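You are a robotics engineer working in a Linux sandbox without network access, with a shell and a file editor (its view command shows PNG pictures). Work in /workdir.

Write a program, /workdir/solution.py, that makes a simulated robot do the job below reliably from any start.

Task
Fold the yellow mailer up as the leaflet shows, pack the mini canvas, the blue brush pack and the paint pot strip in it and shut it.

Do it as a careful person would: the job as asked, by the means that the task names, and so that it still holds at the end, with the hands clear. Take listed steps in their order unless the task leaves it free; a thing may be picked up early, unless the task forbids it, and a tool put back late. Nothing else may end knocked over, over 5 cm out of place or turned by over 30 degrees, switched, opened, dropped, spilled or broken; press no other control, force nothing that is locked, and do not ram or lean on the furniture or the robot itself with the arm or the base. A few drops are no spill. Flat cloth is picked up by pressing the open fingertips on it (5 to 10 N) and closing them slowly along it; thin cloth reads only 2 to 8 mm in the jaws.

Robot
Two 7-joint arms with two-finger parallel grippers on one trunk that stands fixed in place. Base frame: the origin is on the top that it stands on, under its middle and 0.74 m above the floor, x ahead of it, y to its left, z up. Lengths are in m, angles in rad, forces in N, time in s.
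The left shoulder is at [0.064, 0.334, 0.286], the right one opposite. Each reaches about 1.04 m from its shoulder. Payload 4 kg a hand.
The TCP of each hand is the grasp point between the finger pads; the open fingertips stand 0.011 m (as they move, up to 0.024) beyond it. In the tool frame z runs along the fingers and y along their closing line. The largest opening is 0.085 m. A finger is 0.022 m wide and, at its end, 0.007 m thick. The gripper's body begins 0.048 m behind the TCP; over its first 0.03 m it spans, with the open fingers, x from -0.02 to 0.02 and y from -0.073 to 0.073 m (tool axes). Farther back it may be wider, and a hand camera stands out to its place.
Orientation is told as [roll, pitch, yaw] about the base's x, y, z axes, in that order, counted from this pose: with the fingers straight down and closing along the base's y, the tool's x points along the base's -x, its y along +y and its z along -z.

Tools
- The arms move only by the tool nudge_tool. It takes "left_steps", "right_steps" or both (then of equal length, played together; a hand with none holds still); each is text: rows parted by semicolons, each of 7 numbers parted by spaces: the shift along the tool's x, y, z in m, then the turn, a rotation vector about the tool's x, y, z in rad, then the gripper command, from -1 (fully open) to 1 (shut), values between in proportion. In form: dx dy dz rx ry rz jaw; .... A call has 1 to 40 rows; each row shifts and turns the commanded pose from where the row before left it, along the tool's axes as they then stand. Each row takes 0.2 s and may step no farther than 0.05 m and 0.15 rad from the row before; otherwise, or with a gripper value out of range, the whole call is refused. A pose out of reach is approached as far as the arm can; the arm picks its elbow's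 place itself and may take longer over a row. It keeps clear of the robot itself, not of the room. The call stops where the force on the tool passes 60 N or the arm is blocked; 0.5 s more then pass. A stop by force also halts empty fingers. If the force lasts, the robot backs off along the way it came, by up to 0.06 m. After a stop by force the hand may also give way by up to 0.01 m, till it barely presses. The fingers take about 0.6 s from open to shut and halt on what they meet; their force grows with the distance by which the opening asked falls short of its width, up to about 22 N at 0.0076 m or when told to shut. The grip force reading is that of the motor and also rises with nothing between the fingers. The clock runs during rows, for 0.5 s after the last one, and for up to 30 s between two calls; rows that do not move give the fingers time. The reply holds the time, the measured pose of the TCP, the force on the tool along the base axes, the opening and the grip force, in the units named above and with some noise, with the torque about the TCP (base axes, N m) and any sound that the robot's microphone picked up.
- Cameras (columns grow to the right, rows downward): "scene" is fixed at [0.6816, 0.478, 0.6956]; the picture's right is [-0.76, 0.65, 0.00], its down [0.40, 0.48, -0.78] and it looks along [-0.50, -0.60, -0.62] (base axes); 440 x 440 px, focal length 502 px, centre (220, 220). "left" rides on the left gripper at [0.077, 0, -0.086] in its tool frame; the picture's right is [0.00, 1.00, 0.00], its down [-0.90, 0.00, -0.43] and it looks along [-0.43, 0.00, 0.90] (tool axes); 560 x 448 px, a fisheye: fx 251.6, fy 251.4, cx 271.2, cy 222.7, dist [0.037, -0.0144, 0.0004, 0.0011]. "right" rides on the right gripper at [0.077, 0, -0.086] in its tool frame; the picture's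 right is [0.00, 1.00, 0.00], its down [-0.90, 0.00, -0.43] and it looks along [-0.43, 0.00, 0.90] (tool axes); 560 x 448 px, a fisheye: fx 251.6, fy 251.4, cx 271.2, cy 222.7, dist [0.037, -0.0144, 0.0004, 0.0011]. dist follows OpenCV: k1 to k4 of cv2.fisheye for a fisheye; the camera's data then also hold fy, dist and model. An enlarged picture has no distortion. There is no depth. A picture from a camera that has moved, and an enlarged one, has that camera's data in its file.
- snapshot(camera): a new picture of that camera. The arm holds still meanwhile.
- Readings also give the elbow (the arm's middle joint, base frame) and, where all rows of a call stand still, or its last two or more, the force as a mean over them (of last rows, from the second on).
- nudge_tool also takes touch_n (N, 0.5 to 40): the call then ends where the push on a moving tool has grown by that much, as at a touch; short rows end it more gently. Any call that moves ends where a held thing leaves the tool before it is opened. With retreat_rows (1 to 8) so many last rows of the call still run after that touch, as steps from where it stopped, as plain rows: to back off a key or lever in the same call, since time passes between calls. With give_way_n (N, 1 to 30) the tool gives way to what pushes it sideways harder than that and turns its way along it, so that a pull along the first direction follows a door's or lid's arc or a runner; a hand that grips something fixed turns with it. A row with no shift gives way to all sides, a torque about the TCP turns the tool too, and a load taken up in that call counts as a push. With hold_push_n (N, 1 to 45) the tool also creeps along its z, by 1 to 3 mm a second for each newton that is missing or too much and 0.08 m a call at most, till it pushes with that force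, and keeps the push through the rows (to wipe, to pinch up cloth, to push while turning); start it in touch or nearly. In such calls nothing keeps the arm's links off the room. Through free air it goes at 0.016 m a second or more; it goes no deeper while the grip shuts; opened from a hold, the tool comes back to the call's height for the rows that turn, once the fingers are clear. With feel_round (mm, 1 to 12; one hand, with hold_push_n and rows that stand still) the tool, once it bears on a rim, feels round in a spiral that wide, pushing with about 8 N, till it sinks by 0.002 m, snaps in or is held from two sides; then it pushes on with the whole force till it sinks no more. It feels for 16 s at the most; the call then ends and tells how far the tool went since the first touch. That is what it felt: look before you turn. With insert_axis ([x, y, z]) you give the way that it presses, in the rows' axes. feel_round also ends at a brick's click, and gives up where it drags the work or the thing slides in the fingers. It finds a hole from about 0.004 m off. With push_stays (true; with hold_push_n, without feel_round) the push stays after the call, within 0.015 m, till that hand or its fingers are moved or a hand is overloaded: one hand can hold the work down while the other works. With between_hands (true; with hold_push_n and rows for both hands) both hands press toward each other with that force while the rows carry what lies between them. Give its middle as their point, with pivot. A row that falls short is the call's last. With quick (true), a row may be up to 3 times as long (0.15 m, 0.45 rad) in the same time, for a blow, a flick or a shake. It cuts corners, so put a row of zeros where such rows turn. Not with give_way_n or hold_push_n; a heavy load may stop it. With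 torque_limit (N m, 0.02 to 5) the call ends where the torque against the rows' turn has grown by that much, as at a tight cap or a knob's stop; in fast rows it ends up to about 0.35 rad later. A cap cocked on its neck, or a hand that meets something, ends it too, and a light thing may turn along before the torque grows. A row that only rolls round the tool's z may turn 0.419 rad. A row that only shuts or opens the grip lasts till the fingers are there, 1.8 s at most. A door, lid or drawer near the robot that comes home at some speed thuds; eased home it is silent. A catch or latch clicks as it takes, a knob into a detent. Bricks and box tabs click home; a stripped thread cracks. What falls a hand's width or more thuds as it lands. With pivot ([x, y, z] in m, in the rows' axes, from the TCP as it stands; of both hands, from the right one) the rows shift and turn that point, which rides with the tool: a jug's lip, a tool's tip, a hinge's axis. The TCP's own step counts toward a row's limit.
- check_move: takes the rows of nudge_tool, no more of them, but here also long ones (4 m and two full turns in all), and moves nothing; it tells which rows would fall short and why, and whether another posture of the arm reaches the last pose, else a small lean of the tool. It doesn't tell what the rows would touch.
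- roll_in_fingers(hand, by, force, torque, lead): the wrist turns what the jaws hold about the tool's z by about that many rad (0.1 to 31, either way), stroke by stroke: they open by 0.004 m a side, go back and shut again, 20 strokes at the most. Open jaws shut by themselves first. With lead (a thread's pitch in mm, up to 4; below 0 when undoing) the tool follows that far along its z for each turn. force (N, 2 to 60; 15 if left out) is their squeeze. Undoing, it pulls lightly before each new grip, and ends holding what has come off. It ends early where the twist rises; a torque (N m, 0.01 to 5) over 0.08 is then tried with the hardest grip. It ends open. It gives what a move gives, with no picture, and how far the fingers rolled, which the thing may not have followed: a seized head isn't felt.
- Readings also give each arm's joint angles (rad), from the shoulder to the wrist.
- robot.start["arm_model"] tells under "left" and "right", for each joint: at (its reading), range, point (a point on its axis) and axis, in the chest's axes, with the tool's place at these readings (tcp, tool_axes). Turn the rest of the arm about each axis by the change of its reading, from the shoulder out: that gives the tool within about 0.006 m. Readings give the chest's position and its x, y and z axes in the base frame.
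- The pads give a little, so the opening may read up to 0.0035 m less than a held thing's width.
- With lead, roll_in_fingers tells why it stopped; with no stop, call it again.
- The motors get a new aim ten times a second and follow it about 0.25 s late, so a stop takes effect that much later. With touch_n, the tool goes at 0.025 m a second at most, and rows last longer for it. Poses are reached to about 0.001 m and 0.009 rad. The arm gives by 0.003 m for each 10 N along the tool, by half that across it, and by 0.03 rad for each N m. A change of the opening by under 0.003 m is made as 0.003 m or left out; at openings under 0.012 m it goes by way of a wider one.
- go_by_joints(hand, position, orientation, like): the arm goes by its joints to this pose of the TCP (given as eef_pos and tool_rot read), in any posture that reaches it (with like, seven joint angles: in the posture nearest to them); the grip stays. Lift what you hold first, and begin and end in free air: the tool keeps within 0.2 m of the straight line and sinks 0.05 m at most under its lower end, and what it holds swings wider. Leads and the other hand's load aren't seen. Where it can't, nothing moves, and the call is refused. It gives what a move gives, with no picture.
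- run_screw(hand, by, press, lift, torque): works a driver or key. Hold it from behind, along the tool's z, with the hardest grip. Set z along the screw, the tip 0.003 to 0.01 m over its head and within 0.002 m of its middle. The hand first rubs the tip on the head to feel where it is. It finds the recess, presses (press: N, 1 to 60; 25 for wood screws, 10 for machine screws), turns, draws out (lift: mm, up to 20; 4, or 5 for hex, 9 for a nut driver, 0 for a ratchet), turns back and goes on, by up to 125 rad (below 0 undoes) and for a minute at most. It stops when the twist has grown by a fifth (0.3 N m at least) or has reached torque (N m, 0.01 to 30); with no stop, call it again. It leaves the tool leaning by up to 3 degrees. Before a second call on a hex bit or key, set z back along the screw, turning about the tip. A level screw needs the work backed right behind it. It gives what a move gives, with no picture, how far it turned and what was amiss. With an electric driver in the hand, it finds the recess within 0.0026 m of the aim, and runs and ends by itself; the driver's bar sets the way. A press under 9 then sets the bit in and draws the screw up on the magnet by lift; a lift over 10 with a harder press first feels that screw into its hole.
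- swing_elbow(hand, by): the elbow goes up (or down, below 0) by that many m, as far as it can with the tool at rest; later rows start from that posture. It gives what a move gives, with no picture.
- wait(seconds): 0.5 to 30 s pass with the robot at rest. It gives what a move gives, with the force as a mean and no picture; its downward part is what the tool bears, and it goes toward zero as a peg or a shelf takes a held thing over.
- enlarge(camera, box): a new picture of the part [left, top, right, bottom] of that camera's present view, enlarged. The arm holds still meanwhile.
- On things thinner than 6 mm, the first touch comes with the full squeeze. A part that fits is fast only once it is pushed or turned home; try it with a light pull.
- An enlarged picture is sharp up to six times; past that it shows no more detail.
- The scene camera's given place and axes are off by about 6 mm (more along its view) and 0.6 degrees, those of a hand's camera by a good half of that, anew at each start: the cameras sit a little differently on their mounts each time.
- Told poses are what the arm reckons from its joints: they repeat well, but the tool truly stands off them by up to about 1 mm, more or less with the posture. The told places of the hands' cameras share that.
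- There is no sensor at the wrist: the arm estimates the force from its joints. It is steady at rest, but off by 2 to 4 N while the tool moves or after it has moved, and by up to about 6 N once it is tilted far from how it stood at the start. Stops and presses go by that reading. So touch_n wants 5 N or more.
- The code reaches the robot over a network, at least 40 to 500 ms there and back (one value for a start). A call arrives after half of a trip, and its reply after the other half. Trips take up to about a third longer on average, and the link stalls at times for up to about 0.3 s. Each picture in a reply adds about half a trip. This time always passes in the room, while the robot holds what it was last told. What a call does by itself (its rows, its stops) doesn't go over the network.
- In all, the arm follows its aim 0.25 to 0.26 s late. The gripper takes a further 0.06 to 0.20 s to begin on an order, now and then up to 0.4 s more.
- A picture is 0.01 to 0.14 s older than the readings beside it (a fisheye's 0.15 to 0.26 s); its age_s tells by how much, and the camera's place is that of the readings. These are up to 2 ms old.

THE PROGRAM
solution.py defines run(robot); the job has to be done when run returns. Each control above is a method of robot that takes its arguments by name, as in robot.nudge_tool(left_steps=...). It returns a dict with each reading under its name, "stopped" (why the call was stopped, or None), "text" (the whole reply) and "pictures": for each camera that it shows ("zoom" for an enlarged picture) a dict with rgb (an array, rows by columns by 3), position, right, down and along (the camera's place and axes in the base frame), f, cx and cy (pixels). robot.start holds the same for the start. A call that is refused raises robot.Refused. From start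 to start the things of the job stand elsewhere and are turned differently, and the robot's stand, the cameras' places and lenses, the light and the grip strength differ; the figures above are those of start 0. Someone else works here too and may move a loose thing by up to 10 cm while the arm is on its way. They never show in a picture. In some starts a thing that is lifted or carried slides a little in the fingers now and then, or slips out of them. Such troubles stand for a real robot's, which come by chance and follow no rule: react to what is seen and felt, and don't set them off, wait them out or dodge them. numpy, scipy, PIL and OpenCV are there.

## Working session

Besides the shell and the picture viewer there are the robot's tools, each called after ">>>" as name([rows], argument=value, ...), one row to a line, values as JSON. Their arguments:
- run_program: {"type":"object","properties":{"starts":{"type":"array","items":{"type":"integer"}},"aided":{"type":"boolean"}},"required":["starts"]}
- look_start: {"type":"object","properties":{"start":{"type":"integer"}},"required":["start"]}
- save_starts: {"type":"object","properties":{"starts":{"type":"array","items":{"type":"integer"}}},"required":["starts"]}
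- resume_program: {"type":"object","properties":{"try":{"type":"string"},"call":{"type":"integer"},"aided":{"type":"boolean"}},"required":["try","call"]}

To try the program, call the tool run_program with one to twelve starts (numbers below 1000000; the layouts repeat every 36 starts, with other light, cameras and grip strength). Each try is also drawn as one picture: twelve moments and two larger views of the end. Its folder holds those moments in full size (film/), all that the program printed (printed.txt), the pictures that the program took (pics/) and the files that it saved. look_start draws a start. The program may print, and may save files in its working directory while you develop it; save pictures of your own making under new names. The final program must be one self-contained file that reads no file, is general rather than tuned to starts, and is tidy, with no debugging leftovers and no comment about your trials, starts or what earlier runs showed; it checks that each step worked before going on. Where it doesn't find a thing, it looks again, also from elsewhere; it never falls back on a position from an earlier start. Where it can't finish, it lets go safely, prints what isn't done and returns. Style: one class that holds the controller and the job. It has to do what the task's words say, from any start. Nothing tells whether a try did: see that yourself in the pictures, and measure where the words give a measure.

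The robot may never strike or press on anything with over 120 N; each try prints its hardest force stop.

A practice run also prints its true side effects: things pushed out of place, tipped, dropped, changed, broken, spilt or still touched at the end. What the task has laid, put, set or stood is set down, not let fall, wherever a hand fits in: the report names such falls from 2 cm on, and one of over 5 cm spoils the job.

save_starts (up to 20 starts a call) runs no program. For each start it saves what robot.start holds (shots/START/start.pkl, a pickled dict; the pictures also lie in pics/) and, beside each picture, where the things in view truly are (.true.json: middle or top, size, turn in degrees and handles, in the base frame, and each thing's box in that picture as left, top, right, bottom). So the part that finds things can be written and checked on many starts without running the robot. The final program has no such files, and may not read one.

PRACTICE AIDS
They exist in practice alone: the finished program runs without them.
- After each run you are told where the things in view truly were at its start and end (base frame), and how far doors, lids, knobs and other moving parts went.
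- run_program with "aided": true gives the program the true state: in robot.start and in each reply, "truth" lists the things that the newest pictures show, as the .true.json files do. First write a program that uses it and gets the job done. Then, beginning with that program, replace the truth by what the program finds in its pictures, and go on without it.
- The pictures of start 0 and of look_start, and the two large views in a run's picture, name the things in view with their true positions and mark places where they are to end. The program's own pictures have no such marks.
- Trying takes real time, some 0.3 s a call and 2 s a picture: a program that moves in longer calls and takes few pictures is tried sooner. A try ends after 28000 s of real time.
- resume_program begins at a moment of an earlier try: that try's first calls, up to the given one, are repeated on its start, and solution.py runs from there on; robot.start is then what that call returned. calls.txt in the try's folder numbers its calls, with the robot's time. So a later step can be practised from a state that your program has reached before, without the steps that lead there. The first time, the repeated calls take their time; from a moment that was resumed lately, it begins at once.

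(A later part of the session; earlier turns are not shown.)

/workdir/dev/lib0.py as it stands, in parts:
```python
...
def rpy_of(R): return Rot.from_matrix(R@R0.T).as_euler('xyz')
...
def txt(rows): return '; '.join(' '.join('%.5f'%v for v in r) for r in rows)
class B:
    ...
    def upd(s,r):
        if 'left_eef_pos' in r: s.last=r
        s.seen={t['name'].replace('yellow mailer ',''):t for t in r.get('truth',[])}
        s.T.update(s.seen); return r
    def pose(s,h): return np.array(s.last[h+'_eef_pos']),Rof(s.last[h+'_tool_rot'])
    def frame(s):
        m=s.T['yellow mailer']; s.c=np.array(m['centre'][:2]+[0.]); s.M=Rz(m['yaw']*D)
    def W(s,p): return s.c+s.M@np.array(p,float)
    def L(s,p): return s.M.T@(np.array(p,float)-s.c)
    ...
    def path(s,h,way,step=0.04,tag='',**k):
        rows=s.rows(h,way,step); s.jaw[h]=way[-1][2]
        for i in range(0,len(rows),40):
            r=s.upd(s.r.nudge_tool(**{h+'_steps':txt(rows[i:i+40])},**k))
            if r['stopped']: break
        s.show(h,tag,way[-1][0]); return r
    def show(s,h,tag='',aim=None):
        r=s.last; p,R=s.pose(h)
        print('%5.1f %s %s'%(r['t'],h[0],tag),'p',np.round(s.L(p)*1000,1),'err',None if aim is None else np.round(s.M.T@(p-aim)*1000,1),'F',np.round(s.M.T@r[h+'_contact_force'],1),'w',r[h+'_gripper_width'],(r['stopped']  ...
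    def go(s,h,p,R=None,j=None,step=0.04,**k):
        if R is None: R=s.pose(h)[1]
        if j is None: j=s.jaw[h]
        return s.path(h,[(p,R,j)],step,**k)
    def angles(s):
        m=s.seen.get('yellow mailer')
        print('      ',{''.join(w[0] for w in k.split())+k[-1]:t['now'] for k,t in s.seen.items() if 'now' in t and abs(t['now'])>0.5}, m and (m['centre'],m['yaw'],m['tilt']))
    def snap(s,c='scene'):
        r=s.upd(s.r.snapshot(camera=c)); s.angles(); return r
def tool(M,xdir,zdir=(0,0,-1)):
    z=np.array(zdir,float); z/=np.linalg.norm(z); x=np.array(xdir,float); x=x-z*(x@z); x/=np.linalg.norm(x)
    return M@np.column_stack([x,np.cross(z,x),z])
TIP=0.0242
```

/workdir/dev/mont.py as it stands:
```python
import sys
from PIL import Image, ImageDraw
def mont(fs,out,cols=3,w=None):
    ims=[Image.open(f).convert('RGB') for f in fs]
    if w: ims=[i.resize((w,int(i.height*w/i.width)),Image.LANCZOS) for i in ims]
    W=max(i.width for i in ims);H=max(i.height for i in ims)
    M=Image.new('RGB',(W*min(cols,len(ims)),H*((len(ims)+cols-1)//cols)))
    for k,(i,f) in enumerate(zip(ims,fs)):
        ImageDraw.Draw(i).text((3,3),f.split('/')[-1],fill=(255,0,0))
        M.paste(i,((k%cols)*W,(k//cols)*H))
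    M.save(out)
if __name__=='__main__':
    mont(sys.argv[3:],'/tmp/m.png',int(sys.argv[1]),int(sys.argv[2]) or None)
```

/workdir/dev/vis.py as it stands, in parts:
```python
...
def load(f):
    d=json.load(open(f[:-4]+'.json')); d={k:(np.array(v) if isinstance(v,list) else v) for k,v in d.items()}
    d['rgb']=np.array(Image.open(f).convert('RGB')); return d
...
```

>>> run_program(starts=[5], aided=true)

```text
start 5: the program ran to its end; ended at 74 s after 50 calls; force stops 0; side effects: none; picture: runs/010_start5/film.png
truly, at the start (base frame, m): yellow mailer middle [0.192, 0.169, 0.002], turned -92.0 degrees; mini canvas middle [0.23, -0.153, 0.008], turned -129.0 degrees; yellow mailer inside top [0.196, 0.169, 0.003], turned -92.0 degrees; blue brush pack middle [0.221, 0.527, 0.008], turned 21.0 degrees; paint pot strip middle [0.042, -0.153, 0.009], turned -147.0 degrees; leaflet middle [0.474, 0.593, 0.133], turned -101.0 degrees; yellow mailer right lid wing middle [0.389, 0.041, 0.002], turned to 0.0 degrees (shut 90.0, open 0.0); yellow mailer right back ear middle [0.287, 0.036, 0.002], turned to 0.0 degrees (shut 90.0, open 0.0); yellow mailer lid middle [0.393, 0.161, 0.002], turned to -0.0 degrees (shut 90.0, open 0.0); yellow mailer back wall middle [0.294, 0.165, 0.002], turned to -0.0 degrees (shut 90.0, open 0.0); yellow mailer tuck flap middle [0.489, 0.158, 0.002], turned to -0.0 degrees (shut 90.0, open 0.0); yellow mailer right outer wall middle [0.187, 0.028, 0.002], turned to -0.0 degrees (shut 90.0, open 0.0); yellow mailer right wall top middle [0.185, -0.013, 0.002], turned to 0.0 degrees (shut 90.0, open 0.0); yellow mailer right inner wall middle [0.184, -0.053, 0.002], turned to 0.0 degrees (shut 90.0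, open 0.0); yellow mailer left lid wing middle [0.398, 0.281, 0.002], turned to 0.0 degrees (shut 90.0, open 0.0); yellow mailer left inner wall middle [0.2, 0.391, 0.002], turned to 0.0 degrees (shut 90.0, open 0.0)
truly, at the end (base frame, m): yellow mailer middle [0.192, 0.169, 0.002], turned -92.0 degrees; mini canvas middle [0.23, -0.153, 0.008], turned -129.0 degrees; yellow mailer inside top [0.196, 0.169, 0.003], turned -92.0 degrees; blue brush pack middle [0.221, 0.527, 0.008], turned 21.0 degrees; paint pot strip middle [0.042, -0.153, 0.009], turned -147.0 degrees; yellow mailer right lid wing middle [0.389, 0.041, 0.002], turned to 0.0 degrees (shut 90.0, open 0.0); yellow mailer right back ear middle [0.287, 0.036, 0.002], turned to 0.0 degrees (shut 90.0, open 0.0); yellow mailer right inner wall middle [0.184, -0.053, 0.002], turned to 0.0 degrees (shut 90.0, open 0.0); yellow mailer right wall top middle [0.185, -0.013, 0.002], turned to 0.0 degrees (shut 90.0, open 0.0); yellow mailer right outer wall middle [0.187, 0.028, 0.002], turned to -0.0 degrees (shut 90.0, open 0.0); yellow mailer lid middle [0.393, 0.161, 0.002], turned to -0.0 degrees (shut 90.0, open 0.0); yellow mailer tuck flap middle [0.489, 0.158, 0.002], turned to -0.0 degrees (shut 90.0, open 0.0); yellow mailer back wall middle [0.294, 0.165, 0.002], turned to -0.0 degrees (shut 90.0, open 0.0); yellow mailer left back ear middle [0.297, 0.294, 0.002], turned to 0.0 degrees (shut 90.0, open 0.0); yellow mailer left lid wing middle [0.398, 0.281, 0.002], turned to 0.0 degrees (shut 90.0, open 0.0); yellow mailer left outer wall middle [0.197, 0.31, 0.002], turned to -0.0 degrees (shut 90.0, open 0.0)
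truly, parts that move: yellow mailer right lid wing turns from 90 (shut) to 0 (open) degrees: 0 at the start, 0 to 0 on the way, 0 at the end; yellow mailer right back ear turns from 90 (shut) to 0 (open) degrees: 0 at the start, 0 to 0 on the way, 0 at the end; yellow mailer lid turns from 90 (shut) to 0 (open) degrees: -0 at the start, -0 to -0 on the way, -0 at the end; yellow mailer back wall turns from 90 (shut) to 0 (open) degrees: -0 at the start, -0 to -0 on the way, -0 at the end; yellow mailer tuck flap turns from 90 (shut) to 0 (open) degrees: -0 at the start, -0 to -0 on the way, -0 at the end; yellow mailer right outer wall turns from 90 (shut) to 0 (open) degrees: -0 at the start, -0 to -0 on the way, -0 at the end; yellow mailer right wall top turns from 90 (shut) to 0 (open) degrees: 0 at the start, 0 to 0 on the way, 0 at the end; yellow mailer right inner wall turns from 90 (shut) to 0 (open) degrees: 0 at the start, 0 to 0 on the way, 0 at the end
e: [1.3, -0.5, -2.2]
right_wrist_torque: [0.04, 0.34, -0.18]
right_gripper_width: 0.0852
right_grip_force: 0.1
right_joint angles: [-0.195, 1.754, -2.028, 1.827, 1.48, 2.049, 3.058]
right_elbow: [0.4641, -0.4249, 0.2149]
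right hand out of reach, approached as far as the arm can: row 2 (row 2: joint 6, 7 at its end (1 is at the shoulder); short by 0.019 m and 0.122 rad)
right joints allow a turn about the tool's z of: [6.283, 0.0]
chest position: [-0.0, 0.0, 0.2857]
chest axes: [[1.0, 0.0, 0.0], [0.0, 1.0, 0.0], [0.0, 0.0, 1.0]]
stops so far: 1
-1 0 -30 short t: 72.4
left_eef_pos: [0.2998, 0.2993, 0.3503]
left_tool_rot: [0.007, 0.002, 0.0]
left_contact_force: [0.6, 0.5, -0.5]
left_wrist_torque: [-0.05, 0.05, 0.0]
left_gripper_width: 0.0852
left_grip_force: 0.1
left_joint angles: [-1.25, -0.351, -0.929, 1.845, -0.272, 1.515, -2.775]
left_elbow: [0.0052, 0.1909, 0.679]
right_eef_pos: [0.418, -0.1498, 0.0619]
right_tool_rot: [0.156, 0.005, 1.565]
right_contact_force: [0.2, -0.2, -2.9]
right_wrist_torque: [-0.02, 0.17, -0.25]
right_gripper_width: 0.0852
right_grip_force: 0.0
right_joint angles: [-0.194, 1.751, -2.026, 1.822, 1.471, 2.053, 3.058]
right_elbow: [0.464, -0.4238, 0.2161]
right hand out of reach, approached as far as the arm can: row 1 (row 1: joint 6, 7 at its end (1 is at the shoulder); short by 0.006 m and 0.105 rad)
right joints allow a turn about the tool's z of: [6.283, 0.0]
chest position: [-0.0, 0.0, 0.2857]
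chest axes: [[1.0, 0.0, 0.0], [0.0, 1.0, 0.0], [0.0, 0.0, 1.0]]
stops so far: 1
-1 30 0 short t: 73.6
left_eef_pos: [0.2998, 0.2994, 0.3503]
left_tool_rot: [0.007, 0.002, 0.0]
left_contact_force: [0.6, 0.5, -0.5]
left_wrist_torque: [-0.05, 0.05, 0.0]
left_gripper_width: 0.0852
left_grip_force: 0.0
left_joint angles: [-1.25, -0.351, -0.929, 1.845, -0.272, 1.515, -2.775]
left_elbow: [0.0052, 0.1909, 0.679]
right_eef_pos: [0.4172, -0.1508, 0.0674]
right_tool_rot: [0.122, -0.127, 1.545]
right_contact_force: [1.2, 0.5, -1.9]
right_wrist_torque: [0.05, 0.34, -0.11]
right_gripper_width: 0.0852
right_grip_force: 0.1
right_joint angles: [-0.246, 1.822, -2.138, 1.911, 1.511, 2.049, 3.058]
right_elbow: [0.4531, -0.445, 0.1861]
right hand out of reach, approached as far as the arm can: row 2 (row 2: joint 6, 7 at its end (1 is at the shoulder); short by 0.005 m and 0.14 rad)
right joints allow a turn about the tool's z of: [6.283, 0.0]
chest position: [-0.0, 0.0, 0.2857]
chest axes: [[1.0, 0.0, 0.0], [0.0, 1.0, 0.0], [0.0, 0.0, 1.0]]
stops so far: 1
```

```bash
cd /workdir; grep -E "^-?1 " runs/010_start5/printed.txt | cut -c1-150; head -12 runs/010_start5/printed.txt | cut -c1-200; python3 dev/mont.py 4 450 $(ls runs/010_start5/pics/*.png | tail -n +4)
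```

```text
1 ax 0 ay 5  z 24.2 pred 24.5  F [0.2, 0.1, 0.1] w 0.0 | z 24.1 pred 24.5 F [-4.2, -2.3, 11.7] w 0.0
1 ax 0 ay 15  z 24.4 pred 25.0  F [0.4, 1.0, -0.5] w 0.0 | z 24.3 pred 25.0 F [-4.1, -1.5, 11.4] w 0.0
1 0 -37 short t: 42.6
1 0 -45 short t: 43.5
1 0 -30 short t: 44.3
1 0 -15 short t: 45.1
1 ax 8 ay 0  z 25.3 pred 25.3  F [0.6, 0.0, 0.4] w 0.0 | z 25.2 pred 25.3 F [-1.8, -3.1, 13.8] w 0.0
1 15 0 short t: 53.0
1 30 0 short t: 53.8
1 45 0 short t: 54.6
1 ax -20 ay 0  z 26.2 pred 26.3  F [0.1, 0.4, 1.1] w 0.0 | z 26.1 pred 26.3 F [-1.0, 2.6, 11.7] w 0.0
-1 ax 0 ay 0  z 11.1 pred 11.0  F [0.1, 0.7, -0.2] w 0.0852 | z 11.0 pred 11.0 F [-2.3, -0.7, 11.2] w 0.0855
-1 0 -15 short t: 71.6
-1 0 -30 short t: 72.4
-1 30 0 short t: 73.6
  2.4 l  p [-120.1  449.9  349.9] err [-0.1 -0.1 -0.1] F [ 0.8  1.6 -1.9] w 0.0852  
  4.0 r  p [ -0.1  49.4 199.8] err [-0.1 -0.6 -0.2] F [ 0.5  1.4 -1.1] w 0.0  
  8.1 l  p [-20.8 289.  222.5] err [-20.8  39.   32.5] F [ 0.1  1.8 -1.2] w 0.0852 stopped in row 14 (left hand): the arm was blocked (hand on something outsi ['the left wrist leant on something, up t
[-2.909, -0.929, -2.327, 1.957, -1.183, 2.058, -3.033]
  8.9 r  p [  0.   50.2 199.9] err [ 0.   0.2 -0.1] F [ 0.3  1.3 -0.8] w 0.0  ['the left wrist leant on something, up to 9 N', 'stops so far: 1']
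 12.2 r  p [  0.2  49.7 199.9] err [ 0.2 -0.3 -0.1] F [ 0.  -0.7 -0.9] w 0.0852  ['the left wrist leant on something, up to 9 N', 'stops so far: 1']
 17.5 r  p [  0.7  49.5 200.3] err [ 0.7 -0.5  0.3] F [ 1.3  0.1 -0.6] w 0.0  ['the left wrist leant on something, up to 9 N', 'stops so far: 1']
 20.8 r  p [  0.2  49.6 199.7] err [ 0.2 -0.4 -0.3] F [ 0.8  0.6 -1.5] w 0.0852  ['the left wrist leant on something, up to 8 N', 'stops so far: 1']
 26.6 l  p [-120.4  449.4  350.4] err [-0.4 -0.6  0.4] F [ 0.4  0.4 -0.5] w 0.0852  ['the left wrist leant on something, up to 8 N', 'stops so far: 1']
1 ax 0 ay 5  z 24.2 pred 24.5  F [0.2, 0.1, 0.1] w 0.0 | z 24.1 pred 24.5 F [-4.2, -2.3, 11.7] w 0.0
1 ax 0 ay 15  z 24.4 pred 25.0  F [0.4, 1.0, -0.5] w 0.0 | z 24.3 pred 25.0 F [-4.1, -1.5, 11.4] w 0.0
1 0 -37 short t: 42.6
```

View /tmp/m.png

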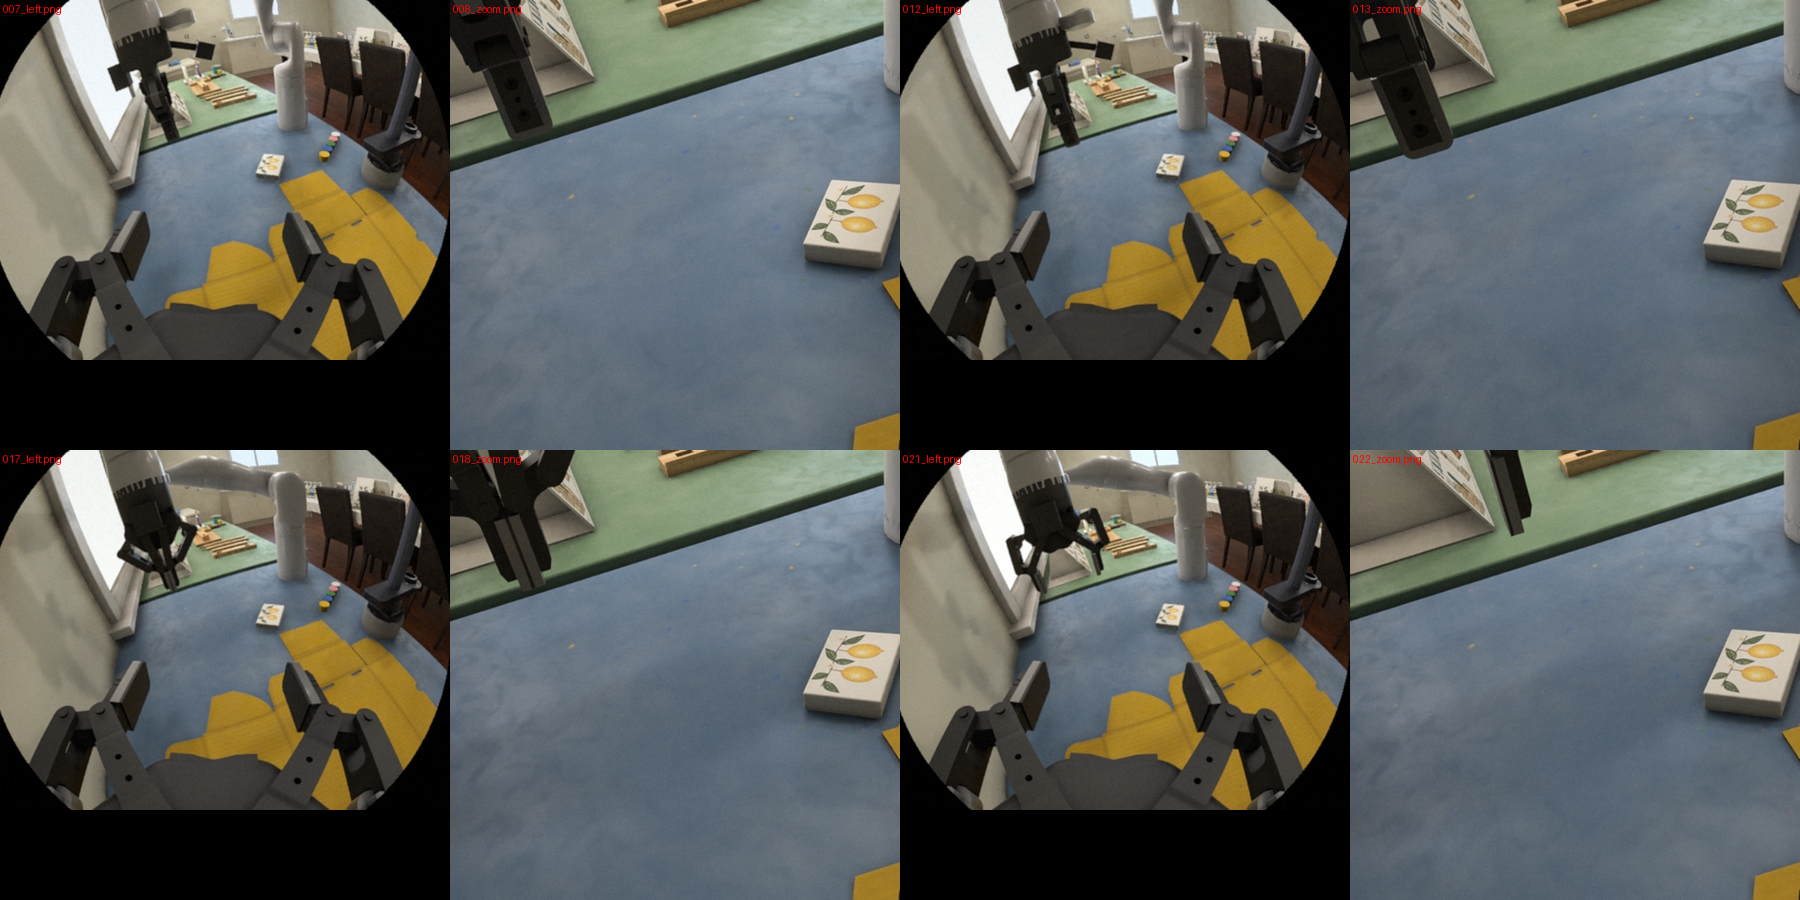

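```bash
cd /workdir; cat > dev/kin.py <<'E'
import numpy as np
def rot(axis,a):
    x,y,z=axis; c,s=np.cos(a),np.sin(a); t=1-c
    return np.array([[c+x*x*t,x*y*t-z*s,x*z*t+y*s],[x*y*t+z*s,c+y*y*t,y*z*t-x*s],[x*z*t-y*s,y*z*t+x*s,c+z*z*t]])
def logr(R):
    v=0.5*np.array([R[2,1]-R[1,2],R[0,2]-R[2,0],R[1,0]-R[0,1]]); s=np.linalg.norm(v); c=(np.trace(R)-1)/2
    if s<1e-6 and c<0:
        a=(R+np.eye(3))/2; k=np.argmax(np.diag(a)); return np.pi*a[k]/np.sqrt(a[k,k])
    return v*(np.arctan2(s,c)/s if s>1e-9 else 1)
class Arm:
    def __init__(s,m,chest):
        s.at=np.array(m['at']); s.lim=np.array(m['range']); s.pt=np.array(m['point'])+chest
        s.ax=np.array(m['axis']); s.ax/=np.linalg.norm(s.ax,axis=1)[:,None]
        s.tcp=np.array(m['tcp'])+chest; u,_,v=np.linalg.svd(np.array(m['tool_axes']).T); s.R=u@v
    def fk(s,q):
        R=np.eye(3); t=np.zeros(3); P=[];A=[]
        for i in range(7):
            P.append(R@s.pt[i]+t); A.append(R@s.ax[i])
            Q=rot(s.ax[i],q[i]-s.at[i]); t=t+R@(s.pt[i]-Q@s.pt[i]); R=R@Q
        return R@s.tcp+t,R@s.R,np.array(P),np.array(A)
    def ik(s,p,R,q,it=40,center=0.0):
        q=np.array(q,float); mid=s.lim.mean(1); half=(s.lim[:,1]-s.lim[:,0])/2
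        for k in range(it):
            pp,RR,P,A=s.fk(q)
            e=np.r_[p-pp,0.3*logr(R@RR.T)]
            J=np.vstack([np.cross(A,pp-P).T,0.3*A.T])
            Ji=J.T@np.linalg.inv(J@J.T+1e-5*np.eye(6))
            dq=Ji@e
            if center and k<it-8:
                g=-((q-mid)/half)**7/half
                dq+=center*(g-Ji@(J@g))
            elif np.linalg.norm(e)<2e-5: break
            q=np.clip(q+dq*min(1,0.4/(np.abs(dq).max()+1e-9)),s.lim[:,0],s.lim[:,1])
        return q,np.linalg.norm(e)
    def margin(s,q): return np.minimum(q-s.lim[:,0],s.lim[:,1]-q).min()
E
python3 - <<'E'
import sys,pickle; sys.path.insert(0,'dev')
from kin import *
np.set_printoptions(precision=4,suppress=True,linewidth=200)
d=pickle.load(open('shots/0/start.pkl','rb'))
for h in ('left','right'):
    a=Arm(d['arm_model'][h],np.array(d['chest position']))
    p,R,P,A=a.fk(np.zeros(7)); print(h,p); print(R); print(np.c_[P,A])
for s in range(0,36,3):
    d=pickle.load(open(f'shots/{s}/start.pkl','rb')); print(s,d['left_eef_pos'],d['left_tool_rot'],d['left_joint angles'],d['right_eef_pos'],d['right_joint angles'],d['chest position'], d['arm_model']['left']['point'][0])
E
```

```text
left [0.0601 0.3287 1.3304]
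[[-1.      0.     -0.0001]
 [-0.     -1.      0.    ]
 [-0.0001  0.      1.    ]]
[[ 0.0602  0.33    0.1574  0.      0.     -1.    ]
 [ 0.0602  0.3353  0.2857 -0.      1.      0.    ]
 [ 0.0602  0.3417  0.4961 -0.0001 -0.      1.    ]
 [ 0.0601  0.3354  0.7065 -0.      1.     -0.    ]
 [ 0.0602  0.329   0.915  -0.0001 -0.      1.    ]
 [ 0.0601  0.3288  1.0209 -0.0001  1.      0.    ]
 [ 0.0601  0.3287  1.1884 -0.0001  0.      1.    ]]
right [ 0.0602 -0.3286  1.3303]
[[-1.      0.0001  0.    ]
 [-0.0001 -1.     -0.    ]
 [ 0.     -0.      1.    ]]
[[ 0.0602 -0.33    0.1574  0.      0.      1.    ]
 [ 0.0602 -0.3354  0.2857  0.      1.      0.    ]
 [ 0.0602 -0.3418  0.4961 -0.0001 -0.     -1.    ]
 [ 0.0602 -0.3354  0.7065 -0.0001  1.      0.    ]
 [ 0.0602 -0.329   0.9149  0.      0.0001 -1.    ]
 [ 0.0602 -0.3288  1.0208 -0.0001  1.      0.0001]
 [ 0.0602 -0.3286  1.1883 -0.      0.     -1.    ]]
0 [0.5383, -0.0754, 0.3184] [0.0, 0.0, 0.0] [0.717, 0.862, 0.072, 0.487, -0.056, 1.792, 2.457] [0.3955, -0.5675, 0.3231] [-0.278, 0.251, 0.449, 1.532, -0.11, 1.381, -2.409] [0.0002, -0.0, 0.2857] [0.06, 0.33, -0.1283]
3 [0.543, -0.0047, 0.3269] [0.002, 0.002, 0.0] [0.487, 0.738, -0.332, 0.742, 0.223, 1.689, 2.431] [0.3909, -0.3773, 0.3194] [1.895, -0.717, 1.239, 1.773, 0.672, 1.628, 2.435] [-0.0, -0.0001, 0.2858] [0.06, 0.33, -0.1283]
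6 [0.4243, 0.629, 0.3302] [0.0, 0.0, 0.0] [-0.422, 0.396, 0.421, 1.309, -0.161, 1.468, -2.313] [0.3714, 0.0555, 0.2407] [0.873, 0.494, -0.023, 1.421, 0.012, 1.225, 2.244] [-0.0, 0.0001, 0.2858] [0.06, 0.33, -0.1283]
9 [0.3761, 0.0016, 0.2388] [0.0, 0.0, -0.002] [0.754, 0.41, -0.07, 1.566, 0.03, 1.166, 2.314] [0.4402, -0.4045, 0.319] [0.665, 0.304, 1.154, 1.628, -0.281, 1.393, -2.62] [0.0, 0.0001, 0.2857] [0.06, 0.33, -0.1283]
12 [0.5424, 0.0314, 0.3226] [0.0, 0.0, 0.0] [0.393, 0.675, -0.384, 0.881, 0.237, 1.618, 2.456] [0.5014, -0.5609, 0.2365] [-0.136, 0.538, 0.569, 1.435, -0.295, 1.255, -2.409] [0.0, 0.0001, 0.2859] [0.06, 0.33, -0.1283]
15 [0.4472, 0.5611, 0.3051] [0.0, 0.002, 0.0] [-0.159, 0.372, 0.562, 1.45, -0.197, 1.377, -2.414] [0.3763, -0.0032, 0.2553] [0.798, 0.391, -0.002, 1.539, 0.0, 1.213, 2.342] [0.0, -0.0002, 0.2858] [0.06, 0.33, -0.1283]
18 [0.3758, 0.0075, 0.2456] [0.0, 0.0, 0.002] [0.892, 0.391, 0.141, 1.573, -0.058, 1.182, 2.402] [0.4249, -0.5756, 0.2643] [-0.264, 0.365, 0.466, 1.58, -0.169, 1.239, -2.381] [-0.0, -0.0001, 0.2858] [0.06, 0.33, -0.1283]
21 [0.3533, 0.5113, 0.3416] [-0.002, 0.0, 0.0] [-0.215, 0.079, 0.377, 1.67, -0.03, 1.4, -2.546] [0.376, 0.0132, 0.2353] [0.812, 0.435, -0.017, 1.538, 0.009, 1.169, 2.311] [-0.0, -0.0001, 0.2859] [0.06, 0.33, -0.1283]
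24 [0.457, 0.0531, 0.2593] [0.0, 0.0, 0.0] [0.386, 0.482, -0.351, 1.417, 0.168, 1.274, 2.393] [0.4522, -0.3022, 0.2905] [-0.808, 0.682, -1.541, 1.63, 0.686, 1.504, 2.361] [-0.0, 0.0, 0.2861] [0.06, 0.33, -0.1283]
27 [0.4979, 0.5158, 0.2977] [0.0, 0.0, 0.0] [0.089, 0.476, 0.799, 1.388, -0.339, 1.415, -2.436] [0.3733, 0.0414, 0.3057] [0.911, 0.431, 0.073, 1.309, -0.035, 1.403, 2.302] [0.0, -0.0, 0.2857] [0.06, 0.33, -0.1283]
30 [0.5353, -0.0929, 0.241] [0.0, 0.0, 0.0] [0.749, 0.869, 0.073, 0.723, -0.056, 1.552, 2.442] [0.3891, -0.4698, 0.3236] [0.216, 0.131, 0.721, 1.693, -0.091, 1.349, -2.62] [-0.0002, 0.0001, 0.2858] [0.06, 0.33, -0.1283]
33 [0.3742, -0.033, 0.2506] [0.0, 0.0, 0.0] [0.593, 0.489, -0.412, 1.447, 0.199, 1.248, 2.117] [0.4409, -0.6096, 0.252] [-0.436, 0.436, 0.302, 1.491, -0.134, 1.234, -2.384] [-0.0001, 0.0, 0.2858] [0.06, 0.33, -0.1283]
```

```bash
cd /workdir; cat > dev/lib1.py <<'E'
def postures(arm,p,R,n=12,seed=0):
    rng=np.random.default_rng(seed); out=[]
    sh=arm.pt[1]; w=p-R[:,2]*0.31; az=np.arctan2(w[1]-sh[1],w[0]-sh[0])*arm.ax[0][2]
    for k in range(n):
        q0=np.array([az+rng.uniform(-1,1),rng.uniform(-0.2,0.8),rng.uniform(-1,1),1.9,rng.uniform(-1,1),1.0,rng.uniform(-2.5,2.5)])
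        q,e=arm.ik(p,R,q0,center=0.3)
        if e<1e-3: out.append((arm.margin(q)+1.0*arm.fk(q)[2][3][2],q))
    out.sort(key=lambda t:-t[0]); return [q for _,q in out]
def jgo(s,h,p,R):
    if not hasattr(s,'arm'): s.arm={k:Arm(s.r.start['arm_model'][k],np.array(s.r.start['chest position'])) for k in ('left','right')}
    qs=postures(s.arm[h],np.array(p),R)
    r=s.upd(s.r.go_by_joints(hand=h,position=[float(v) for v in p],orientation=[float(v) for v in rpy_of(R)],like=[float(v) for v in qs[0]]))
    s.show(h,'jgo %s %s'%(np.round(qs[0],2),r[h+'_joint angles']),np.array(p))
B.jgo=jgo
def hold(s,h,n=12,rows=8,stay=True):
    j=s.jaw[h]; k={'push_stays':True} if stay else {}
    s.upd(s.r.nudge_tool(**{h+'_steps':txt([[0]*6+[j]]*rows)},hold_push_n=n,**k)); s.show(h,'hold')
B.hold=hold
E
cat dev/lib0.py dev/kin.py dev/lib1.py > solution.py; cat >> solution.py <<'E'
def run(robot):
    b=B(robot); b.frame(); W=b.W; M=b.M
    RL=tool(M,[-1,0,0])
    b.go('right',[0.4,-0.5,0.3],j=1)
    b.jgo('left',W([0.0,0.0,0.15]),RL)
    b.snap()
    b.go('left',W([0.0,0.0,0.016]),RL)
    b.hold('left',10,stay=False)
    z=b.pose('left')[0][2]
    b.go('left',W([0.08,0,z]),RL,step=0.008,hold_push_n=10,tag='drag'); b.angles()
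    b.hold('left',15)
    b.snap(); b.frame(); W=b.W; M=b.M
    RR=tool(M,[1,0,0])
    b.jgo('right',W([-0.13,-0.03,0.3]),RR)
    b.snap('right')
    # edge of the left inner wall
    b.go('right',W([-0.28,-0.0,0.15]),RR)
    b.go('right',W([-0.28,-0.0,0.026]),RR)
    b.hold('right',5,stay=False)
    z=b.pose('right')[0][2]
    b.go('right',W([-0.268,0,z]),RR,step=0.002,hold_push_n=5,tag='edge'); b.angles()
    b.snap('right')
    p=b.L(b.pose('right')[0])
    for a in (3,6,10,15,20,30,40):
        b.go('right',W(p+[0.0008+0.073*(1-np.cos(a*D)),0,0.073*np.sin(a*D)]),RR,step=0.003,tag=str(a)); b.angles()
        if a in (6,20,40): b.snap('right')
E
```

```text
(no output)
```

>>> run_program(starts=[25], aided=true)

```text
start 25: the program ran to its end; ended at 54 s after 25 calls; force stops 0; side effects: kit box is still touched; kit box left inner is still touched; picture: runs/011_start25/film.png
truly, at the start (base frame, m): yellow mailer middle [0.285, -0.259, 0.002], turned 93.0 degrees; mini canvas middle [0.157, 0.208, 0.008], turned 128.0 degrees; yellow mailer inside top [0.281, -0.259, 0.003], turned 93.0 degrees; blue brush pack middle [0.159, -0.722, 0.008], turned -36.0 degrees; paint pot strip middle [0.128, 0.024, 0.009], turned 48.0 degrees; yellow mailer left inner wall middle [0.297, -0.48, 0.002], turned to 0.0 degrees (shut 90.0, open 0.0); yellow mailer left front ear middle [0.392, -0.382, 0.002], turned to -0.0 degrees (shut 90.0, open 0.0); yellow mailer left wall top middle [0.294, -0.44, 0.002], turned to 0.0 degrees (shut 90.0, open 0.0); yellow mailer right front ear middle [0.378, -0.124, 0.002], turned to -0.0 degrees (shut 90.0, open 0.0); yellow mailer left outer wall middle [0.292, -0.399, 0.002], turned to -0.0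 degrees (shut 90.0, open 0.0); yellow mailer front wall middle [0.386, -0.253, 0.002], turned to 0.0 degrees (shut 90.0, open 0.0); yellow mailer right wall top middle [0.275, -0.077, 0.002], turned to 0.0 degrees (shut 90.0, open 0.0); yellow mailer right inner wall middle [0.273, -0.037, 0.002], turned to 0.0 degrees (shut 90.0, open 0.0); yellow mailer right outer wall middle [0.277, -0.118, 0.002], turned to -0.0 degrees (shut 90.0, open 0.0); yellow mailer left back ear middle [0.192, -0.393, 0.002], turned to 0.0 degrees (shut 90.0, open 0.0)
truly, at the end (base frame, m): yellow mailer middle [0.282, -0.206, 0.002], turned 95.0 degrees; mini canvas middle [0.157, 0.208, 0.008], turned 128.0 degrees; yellow mailer inside top [0.278, -0.206, 0.003], turned 95.0 degrees; blue brush pack middle [0.159, -0.722, 0.008], turned -36.0 degrees; paint pot strip middle [0.128, 0.024, 0.009], turned 48.0 degrees; yellow mailer left inner wall middle [0.301, -0.419, 0.026], turned to 24.3 degrees (shut 90.0, open 0.0); yellow mailer left wall top middle [0.298, -0.387, 0.002], turned to 14.5 degrees (shut 90.0, open 0.0); yellow mailer front wall middle [0.383, -0.197, 0.002], turned to 0.1 degrees (shut 90.0, open 0.0); yellow mailer back wall middle [0.181, -0.215, 0.002], turned to 0.0 degrees (shut 90.0, open 0.0); yellow mailer right outer wall middle [0.27, -0.066, 0.002], turned to 0.0 degrees (shut 90.0, open 0.0); yellow mailer left outer wall middle [0.295, -0.347, 0.002], turned to -0.0 degrees (shut 90.0, open 0.0); yellow mailer right front ear middle [0.371, -0.069, 0.002], turned to 0.0 degrees (shut 90.0, open 0.0); yellow mailer right back ear middle [0.171, -0.087, 0.002], turned to 0.0 degrees (shut 90.0, open 0.0); yellow mailer right wall top middle [0.267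, -0.025, 0.002], turned to -0.0 degrees (shut 90.0, open 0.0); yellow mailer left back ear middle [0.194, -0.343, 0.002], turned to 0.0 degrees (shut 90.0, open 0.0); yellow mailer left front ear middle [0.394, -0.326, 0.002], turned to 0.0 degrees (shut 90.0, open 0.0)
truly, parts that move: yellow mailer left inner wall turns from 90 (shut) to 0 (open) degrees: 0 at the start, 0 to 24.3 on the way, 24.3 at the end; yellow mailer left front ear turns from 90 (shut) to 0 (open) degrees: -0 at the start, -0 to -0 on the way, 0 at the end; yellow mailer left wall top turns from 90 (shut) to 0 (open) degrees: 0 at the start, 0 to 14.5 on the way, 14.5 at the end; yellow mailer right front ear turns from 90 (shut) to 0 (open) degrees: -0 at the start, -0 to -0 on the way, 0 at the end; yellow mailer left outer wall turns from 90 (shut) to 0 (open) degrees: -0 at the start, -0 to 1.8 on the way, -0 at the end; yellow mailer front wall turns from 90 (shut) to 0 (open) degrees: 0 at the start, 0 to 0.1 on the way, 0.1 at the end; yellow mailer right wall top turns from 90 (shut) to 0 (open) degrees: 0 at the start, 0 to 0 on the way, -0 at the end; yellow mailer right inner wall turns from 90 (shut) to 0 (open) degrees: 0 at the start, 0 to 0 on the way, -0 at the end
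4] [1.216, 0.897, 0.031, 0.958, -0.026, 1.288, 0.33] p [ -0.1   0.  150.2] err [-0.1  0.   0.2] F [-0.6  0.6 -0.7] w 0.0853  
       {} ([0.285, -0.259, 0.002], 93.0, 0)
 10.7 l  p [-0.9 -0.4 16.1] err [-0.9 -0.4  0.1] F [0.6 0.5 1.4] w 0.0853  
 13.2 l hold p [-0.4 -0.6 13.5] err None F [3.3 0.2 9.5] w 0.0857  
 16.2 l drag p [76.6  0.6 11.4] err [-3.4  0.6 -2.1] F [-3.1 -1.3  8.9] w 0.0881  
       {} ([0.282, -0.208, 0.002], 95.0, 0)
 18.6 l hold p [76.6  0.3 11.1] err None F [-1.7 -0.3 13.9] w 0.0881  
       {} ([0.282, -0.208, 0.002], 95.0, 0)
 32.6 r jgo [-0.59 -0.09 -0.51  1.95 -0.04  1.26  1.75] [-0.599, -0.087, -0.517, 1.955, -0.045, 1.262, 1.752] p [-129.6  -30.   299.9] err [ 0.4 -0.  -0.1] F [ 0.4 -0.  -0.9] w 0.0  
       {} ([0.282, -0.208, 0.002], 95.0, 0)
 35.4 r  p [-280.7    0.8  149.9] err [-0.7  0.8 -0.1] F [1.8 1.3 0.2] w 0.0  
 37.0 r  p [-280.     0.3   25.5] err [-0.   0.3 -0.5] F [-1.7  0.9  0.1] w 0.0  
 39.4 r hold p [-280.7    0.2   23.8] err None F [0.6 1.5 5.4] w 0.0  
 41.6 r edge p [-269.1   -0.1   23.7] err [-1.1 -0.1 -0.1] F [-3.4 -1.4  3.7] w 0.0  
       {} ([0.282, -0.208, 0.002], 95.0, 0)
       {} ([0.282, -0.208, 0.002], 95.0, 0)
 43.4 r 3 p [-268.9    0.    25.8] err [-0.7  0.2 -1.7] F [-4.1 -0.9 -2.1] w 0.0  
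       {'lowl': 0.7} ([0.282, -0.208, 0.002], 95.0, 0)
 44.6 r 6 p [-267.9   -0.5   31.3] err [ 0.1 -0.3 -0. ] F [-5.9 -1.9 -1. ] w 0.0  
       {'liwl': 0.8, 'lwtp': 1.0, 'lowl': 1.8} ([0.283, -0.207, 0.002], 95.0, 0)
       {'liwl': 0.8, 'lwtp': 1.0, 'lowl': 1.8} ([0.283, -0.207, 0.002], 95.0, 0)
 46.3 r 10 p [-267.4   -0.6   36.4] err [-0.1 -0.5  0. ] F [-4.8 -2.3 -0.5] w 0.0  
       {'liwl': 2.8, 'lwtp': 3.0, 'lowl': 1.8} ([0.283, -0.207, 0.002], 95.0, 0)
 47.7 r 15 p [-266.2   -0.4   43.1] err [-0.4 -0.3  0.5] F [-5.8  0.1 -0.2] w 0.0  
       {'liwl': 5.6, 'lwtp': 5.7, 'lowl': 1.7} ([0.283, -0.207, 0.002], 95.0, 0)
 49.1 r 20 p [-264.3   -0.6   49.2] err [-0.3 -0.4  0.5] F [-2.1 -1.3 -0.2] w 0.0  
       {'liwl': 9.3, 'lwtp': 9.4} ([0.283, -0.207, 0.002], 95.0, 0)
       {'liwl': 9.3, 'lwtp': 9.4} ([0.283, -0.207, 0.002], 95.0, 0)
 51.5 r 30 p [-259.1   -0.1   61.1] err [-0.5  0.   0.9] F [-5.7 -2.3  1.3] w 0.0  
       {'liwl': 14.6, 'lwtp': 14.4} ([0.283, -0.207, 0.002], 95.0, 0)
 53.3 r 40 p [-251.6   -0.1   71.4] err [-0.3  0.1  0.8] F [-9.1 -1.9  5.4] w 0.0  
       {'liwl': 24.2, 'lwtp': 14.5} ([0.282, -0.206, 0.002], 95.0, 0)
       {'liwl': 24.2, 'lwtp': 14.5} ([0.282, -0.206, 0.002], 95.0, 0)
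```

```bash
cd /workdir; cat >> dev/lib1.py <<'E'
Z=np.array([0,0,1.])
def finger(s,h0,u,th,r,al,cam=1,off=0.0017):
    """TCP pose with the leading tip edge at radius r, angle th about the hinge h0 (mailer frame)"""
    u=np.array(u,float); e=u*np.cos(th*D)+Z*np.sin(th*D); n=u*np.sin(th*D)-Z*np.cos(th*D)
    P=np.array(h0)+e*r+n*off
    z=-Z*np.cos(al*D)-u*np.sin(al*D); f=-u*np.cos(al*D)+Z*np.sin(al*D)
    return s.W(P-z*TIP-f*0.011),tool(s.M,f*cam,z),1
B.finger=finger
E
cat dev/lib0.py dev/kin.py dev/lib1.py > solution.py; cat >> solution.py <<'E'
def run(robot):
    b=B(robot); b.frame(); W=b.W; M=b.M
    RL=tool(M,[0,1,0],[-0.5,0.2,-1])
    b.go('right',[0.4,-0.5,0.3],j=1)
    b.go('left',b.pose('left')[0],j=1)
    b.jgo('left',W([0.07,0.03,0.15]),RL)
    b.go('left',W([0.07,0.03,0.03]),RL)
    b.hold('left',20)
    b.snap(); b.frame()
    h0=[-0.05,-0.0635,0.0015]; u=[0,-1,0]; L=0.0755
    p,R,_=b.finger(h0,u,0,L+0.01,0)
    b.jgo('right',p+[0,0,0.12],R)
    b.snap('right')
    b.go('right',p,R)
    b.path('right',[b.finger(h0,u,0,L-0.0015,0)],step=0.002,tag='edge'); b.angles()
    b.path('right',[b.finger(h0,u,a,L-0.0015-a*0.0001,max(0,a-5)*1.5) for a in range(2,26,2)],tag='lift'); b.angles()
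    lo=25
    for top in (45,70,90,105,120,135,150):
        b.path('right',[b.finger(h0,u,a,0.062,30) for a in list(range(lo,top,5))+[top]],tag=str(top)); b.angles()
        lo=max(20,top-70)
        b.path('right',[b.finger(h0,u,a,0.062,30) for a in range(top,lo-1,-10)],tag='back %d'%lo); b.angles()
    b.upd(robot.wait(seconds=5)); b.angles()
    b.upd(robot.wait(seconds=20)); b.angles()
    b.snap()
E
```

```text
(no output)
```

>>> run_program(starts=[25], aided=true)

```text
start 25: the program ran to its end; ended at 105 s after 28 calls; force stops 0; side effects: kit box is still touched; picture: runs/012_start25/film.png
truly, at the start (base frame, m): yellow mailer middle [0.285, -0.259, 0.002], turned 93.0 degrees; mini canvas middle [0.157, 0.208, 0.008], turned 128.0 degrees; yellow mailer inside top [0.281, -0.259, 0.003], turned 93.0 degrees; blue brush pack middle [0.159, -0.722, 0.008], turned -36.0 degrees; paint pot strip middle [0.128, 0.024, 0.009], turned 48.0 degrees; yellow mailer left inner wall middle [0.297, -0.48, 0.002], turned to 0.0 degrees (shut 90.0, open 0.0); yellow mailer left front ear middle [0.392, -0.382, 0.002], turned to -0.0 degrees (shut 90.0, open 0.0); yellow mailer left wall top middle [0.294, -0.44, 0.002], turned to 0.0 degrees (shut 90.0, open 0.0); yellow mailer right front ear middle [0.378, -0.124, 0.002], turned to -0.0 degrees (shut 90.0, open 0.0); yellow mailer left outer wall middle [0.292, -0.399, 0.002], turned to -0.0 degrees (shut 90.0, open 0.0); yellow mailer front wall middle [0.386, -0.253, 0.002], turned to 0.0 degrees (shut 90.0, open 0.0); yellow mailer right wall top middle [0.275, -0.077, 0.002], turned to 0.0 degrees (shut 90.0, open 0.0); yellow mailer right inner wall middle [0.273,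 -0.037, 0.002], turned to 0.0 degrees (shut 90.0, open 0.0); yellow mailer right outer wall middle [0.277, -0.118, 0.002], turned to -0.0 degrees (shut 90.0, open 0.0); yellow mailer left back ear middle [0.192, -0.393, 0.002], turned to 0.0 degrees (shut 90.0, open 0.0)
truly, at the end (base frame, m): yellow mailer middle [0.284, -0.265, 0.002], turned 92.0 degrees; mini canvas middle [0.157, 0.208, 0.008], turned 128.0 degrees; yellow mailer inside top [0.28, -0.266, 0.003], turned 92.0 degrees; blue brush pack middle [0.159, -0.722, 0.008], turned -36.0 degrees; paint pot strip middle [0.128, 0.024, 0.009], turned 48.0 degrees; yellow mailer right outer wall middle [0.278, -0.125, 0.002], turned to 0.0 degrees (shut 90.0, open 0.0); yellow mailer front wall middle [0.385, -0.261, 0.002], turned to 0.4 degrees (shut 90.0, open 0.0); yellow mailer right back ear middle [0.178, -0.141, 0.002], turned to 0.0 degrees (shut 90.0, open 0.0); yellow mailer back wall middle [0.182, -0.27, 0.002], turned to 0.0 degrees (shut 90.0, open 0.0); yellow mailer left front ear middle [0.389, -0.39, 0.002], turned to -0.0 degrees (shut 90.0, open 0.0); yellow mailer right wall top middle [0.276, -0.084, 0.002], turned to -0.0 degrees (shut 90.0, open 0.0); yellow mailer right front ear middle [0.379, -0.133, 0.002], turned to 0.0 degrees (shut 90.0, open 0.0); yellow mailer left outer wall middle [0.29, -0.406, 0.002], turned to 0.0 degrees (shut 90.0, open 0.0); yellow mailer right inner wall middle [0.275, -0.044, 0.002], turned to -0.0 degrees (shut 90.0, open 0.0); yellow mailer right lid wing middle [0.077, -0.154, 0.002], turned to 0.0 degrees (shut 90.0, open 0.0); yellow mailer lid middle [0.083, -0.274, 0.002], turned to -0.0 degrees (shut 90.0, open 0.0)
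truly, parts that move: yellow mailer left inner wall turns from 90 (shut) to 0 (open) degrees: 0 at the start, 0 to 0 on the way, 0 at the end; yellow mailer left front ear turns from 90 (shut) to 0 (open) degrees: -0 at the start, -0 to -0 on the way, -0 at the end; yellow mailer left wall top turns from 90 (shut) to 0 (open) degrees: 0 at the start, 0 to 0 on the way, -0 at the end; yellow mailer right front ear turns from 90 (shut) to 0 (open) degrees: -0 at the start, -0 to -0 on the way, 0 at the end; yellow mailer left outer wall turns from 90 (shut) to 0 (open) degrees: -0 at the start, -0 to -0 on the way, 0 at the end; yellow mailer front wall turns from 90 (shut) to 0 (open) degrees: 0 at the start, 0 to 0.5 on the way, 0.4 at the end; yellow mailer right wall top turns from 90 (shut) to 0 (open) degrees: 0 at the start, 0 to 0 on the way, -0 at the end; yellow mailer right inner wall turns from 90 (shut) to 0 (open) degrees: 0 at the start, 0 to 0 on the way, -0 at the end
], 93.0, 0)
 28.2 r jgo [-0.59  0.6  -0.96  1.92  0.61  0.94  2.53] [-0.592, 0.602, -0.958, 1.922, 0.606, 0.942, 2.531] p [ -50.  -159.9  144.2] err [-0.   0.1  0.2] F [ 2.1 -1.4 -1.1] w 0.0  
       {} ([0.285, -0.263, 0.002], 93.0, 0)
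 30.4 r  p [ -50.4 -160.1   23.8] err [-0.4 -0.1 -0.2] F [-0.5  1.3 -0.4] w 0.0  
 32.4 r edge p [ -49.9 -149.7   23.6] err [ 0.1 -1.2 -0.4] F [ 1.7 -0.9 -0.3] w 0.0  
       {} ([0.285, -0.263, 0.002], 93.0, 0)
 35.6 r lift p [ -49.2 -150.6   45.7] err [0.8 0.2 0.6] F [0.9 1.  1.2] w 0.0  
       {} ([0.284, -0.264, 0.002], 92.0, 0)
 37.5 r 45 p [ -50.9 -129.4   59.3] err [-0.9  0.8 -0.3] F [0.7 0.6 0.6] w 0.0  
       {} ([0.284, -0.264, 0.002], 92.0, 0)
 39.0 r back 20 p [ -50.4 -142.4   40.8] err [-0.4 -0.3 -0.8] F [ 0.7  0.4 -0.5] w 0.0  
       {} ([0.284, -0.264, 0.002], 92.0, 0)
 42.1 r 70 p [ -49.7 -107.9   75.4] err [ 0.3 -0.   0.8] F [ 1.1 -0.6  0.9] w 0.0  
       {} ([0.284, -0.264, 0.002], 92.0, 0)
 44.1 r back 20 p [ -49.1 -144.2   35.3] err [ 0.9 -0.3 -1.3] F [ 1.5 -0.4 -0.4] w 0.0  
       {} ([0.284, -0.264, 0.002], 92.0, 0)
 48.0 r 90 p [-51.3 -86.2  79.7] err [-1.3  0.6  0.7] F [0.8 0.5 0.4] w 0.0  
       {} ([0.284, -0.265, 0.002], 92.0, 0)
 50.4 r back 20 p [ -49.9 -144.6   36.4] err [ 0.1 -0.6 -0.2] F [-1.7 -0.3  1.3] w 0.0  
       {} ([0.284, -0.265, 0.002], 92.0, 0)
 54.9 r 105 p [-49.6 -70.1  77.5] err [0.4 0.6 0.2] F [ 1.8 -1.1  0.3] w 0.0  
       {} ([0.284, -0.265, 0.002], 92.0, 0)
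 57.3 r back 35 p [ -50.1 -137.2   50. ] err [-0.1 -0.3 -1.1] F [ 1.4 -1.4  1. ] w 0.0  
       {} ([0.284, -0.265, 0.002], 92.0, 0)
 61.8 r 120 p [-49.5 -55.6  70.9] err [ 0.5  0.  -0.6] F [ 0.6 -0.1  1.4] w 0.0  
       {} ([0.284, -0.265, 0.002], 92.0, 0)
 64.3 r back 50 p [ -49.4 -126.4   63.4] err [ 0.6 -0.1  0. ] F [-0.8  1.  -0.6] w 0.0  
       {} ([0.284, -0.265, 0.002], 92.0, 0)
 68.8 r 135 p [-50.6 -42.5  62.4] err [-0.6 -0.   0.4] F [0.7 0.4 1.2] w 0.0  
       {} ([0.284, -0.265, 0.002], 92.0, 0)
 71.2 r back 65 p [ -50.1 -112.6   71.9] err [-0.1  0.2 -0.5] F [ 1.2 -0.9  0.2] w 0.0  
       {} ([0.284, -0.265, 0.002], 92.0, 0)
 75.7 r 150 p [-49.7 -32.8  49.8] err [ 0.3 -0.6  0.4] F [0.2 0.5 2.5] w 0.0  
       {} ([0.284, -0.265, 0.002], 92.0, 0)
 78.1 r back 80 p [-50.3 -97.4  78.3] err [-0.3  0.2  0.6] F [1.3 0.3 0.4] w 0.0  
       {} ([0.284, -0.265, 0.002], 92.0, 0)
       {} ([0.284, -0.265, 0.002], 92.0, 0)
       {} ([0.284, -0.265, 0.002], 92.0, 0)
       {} ([0.284, -0.265, 0.002], 92.0, 0)
```

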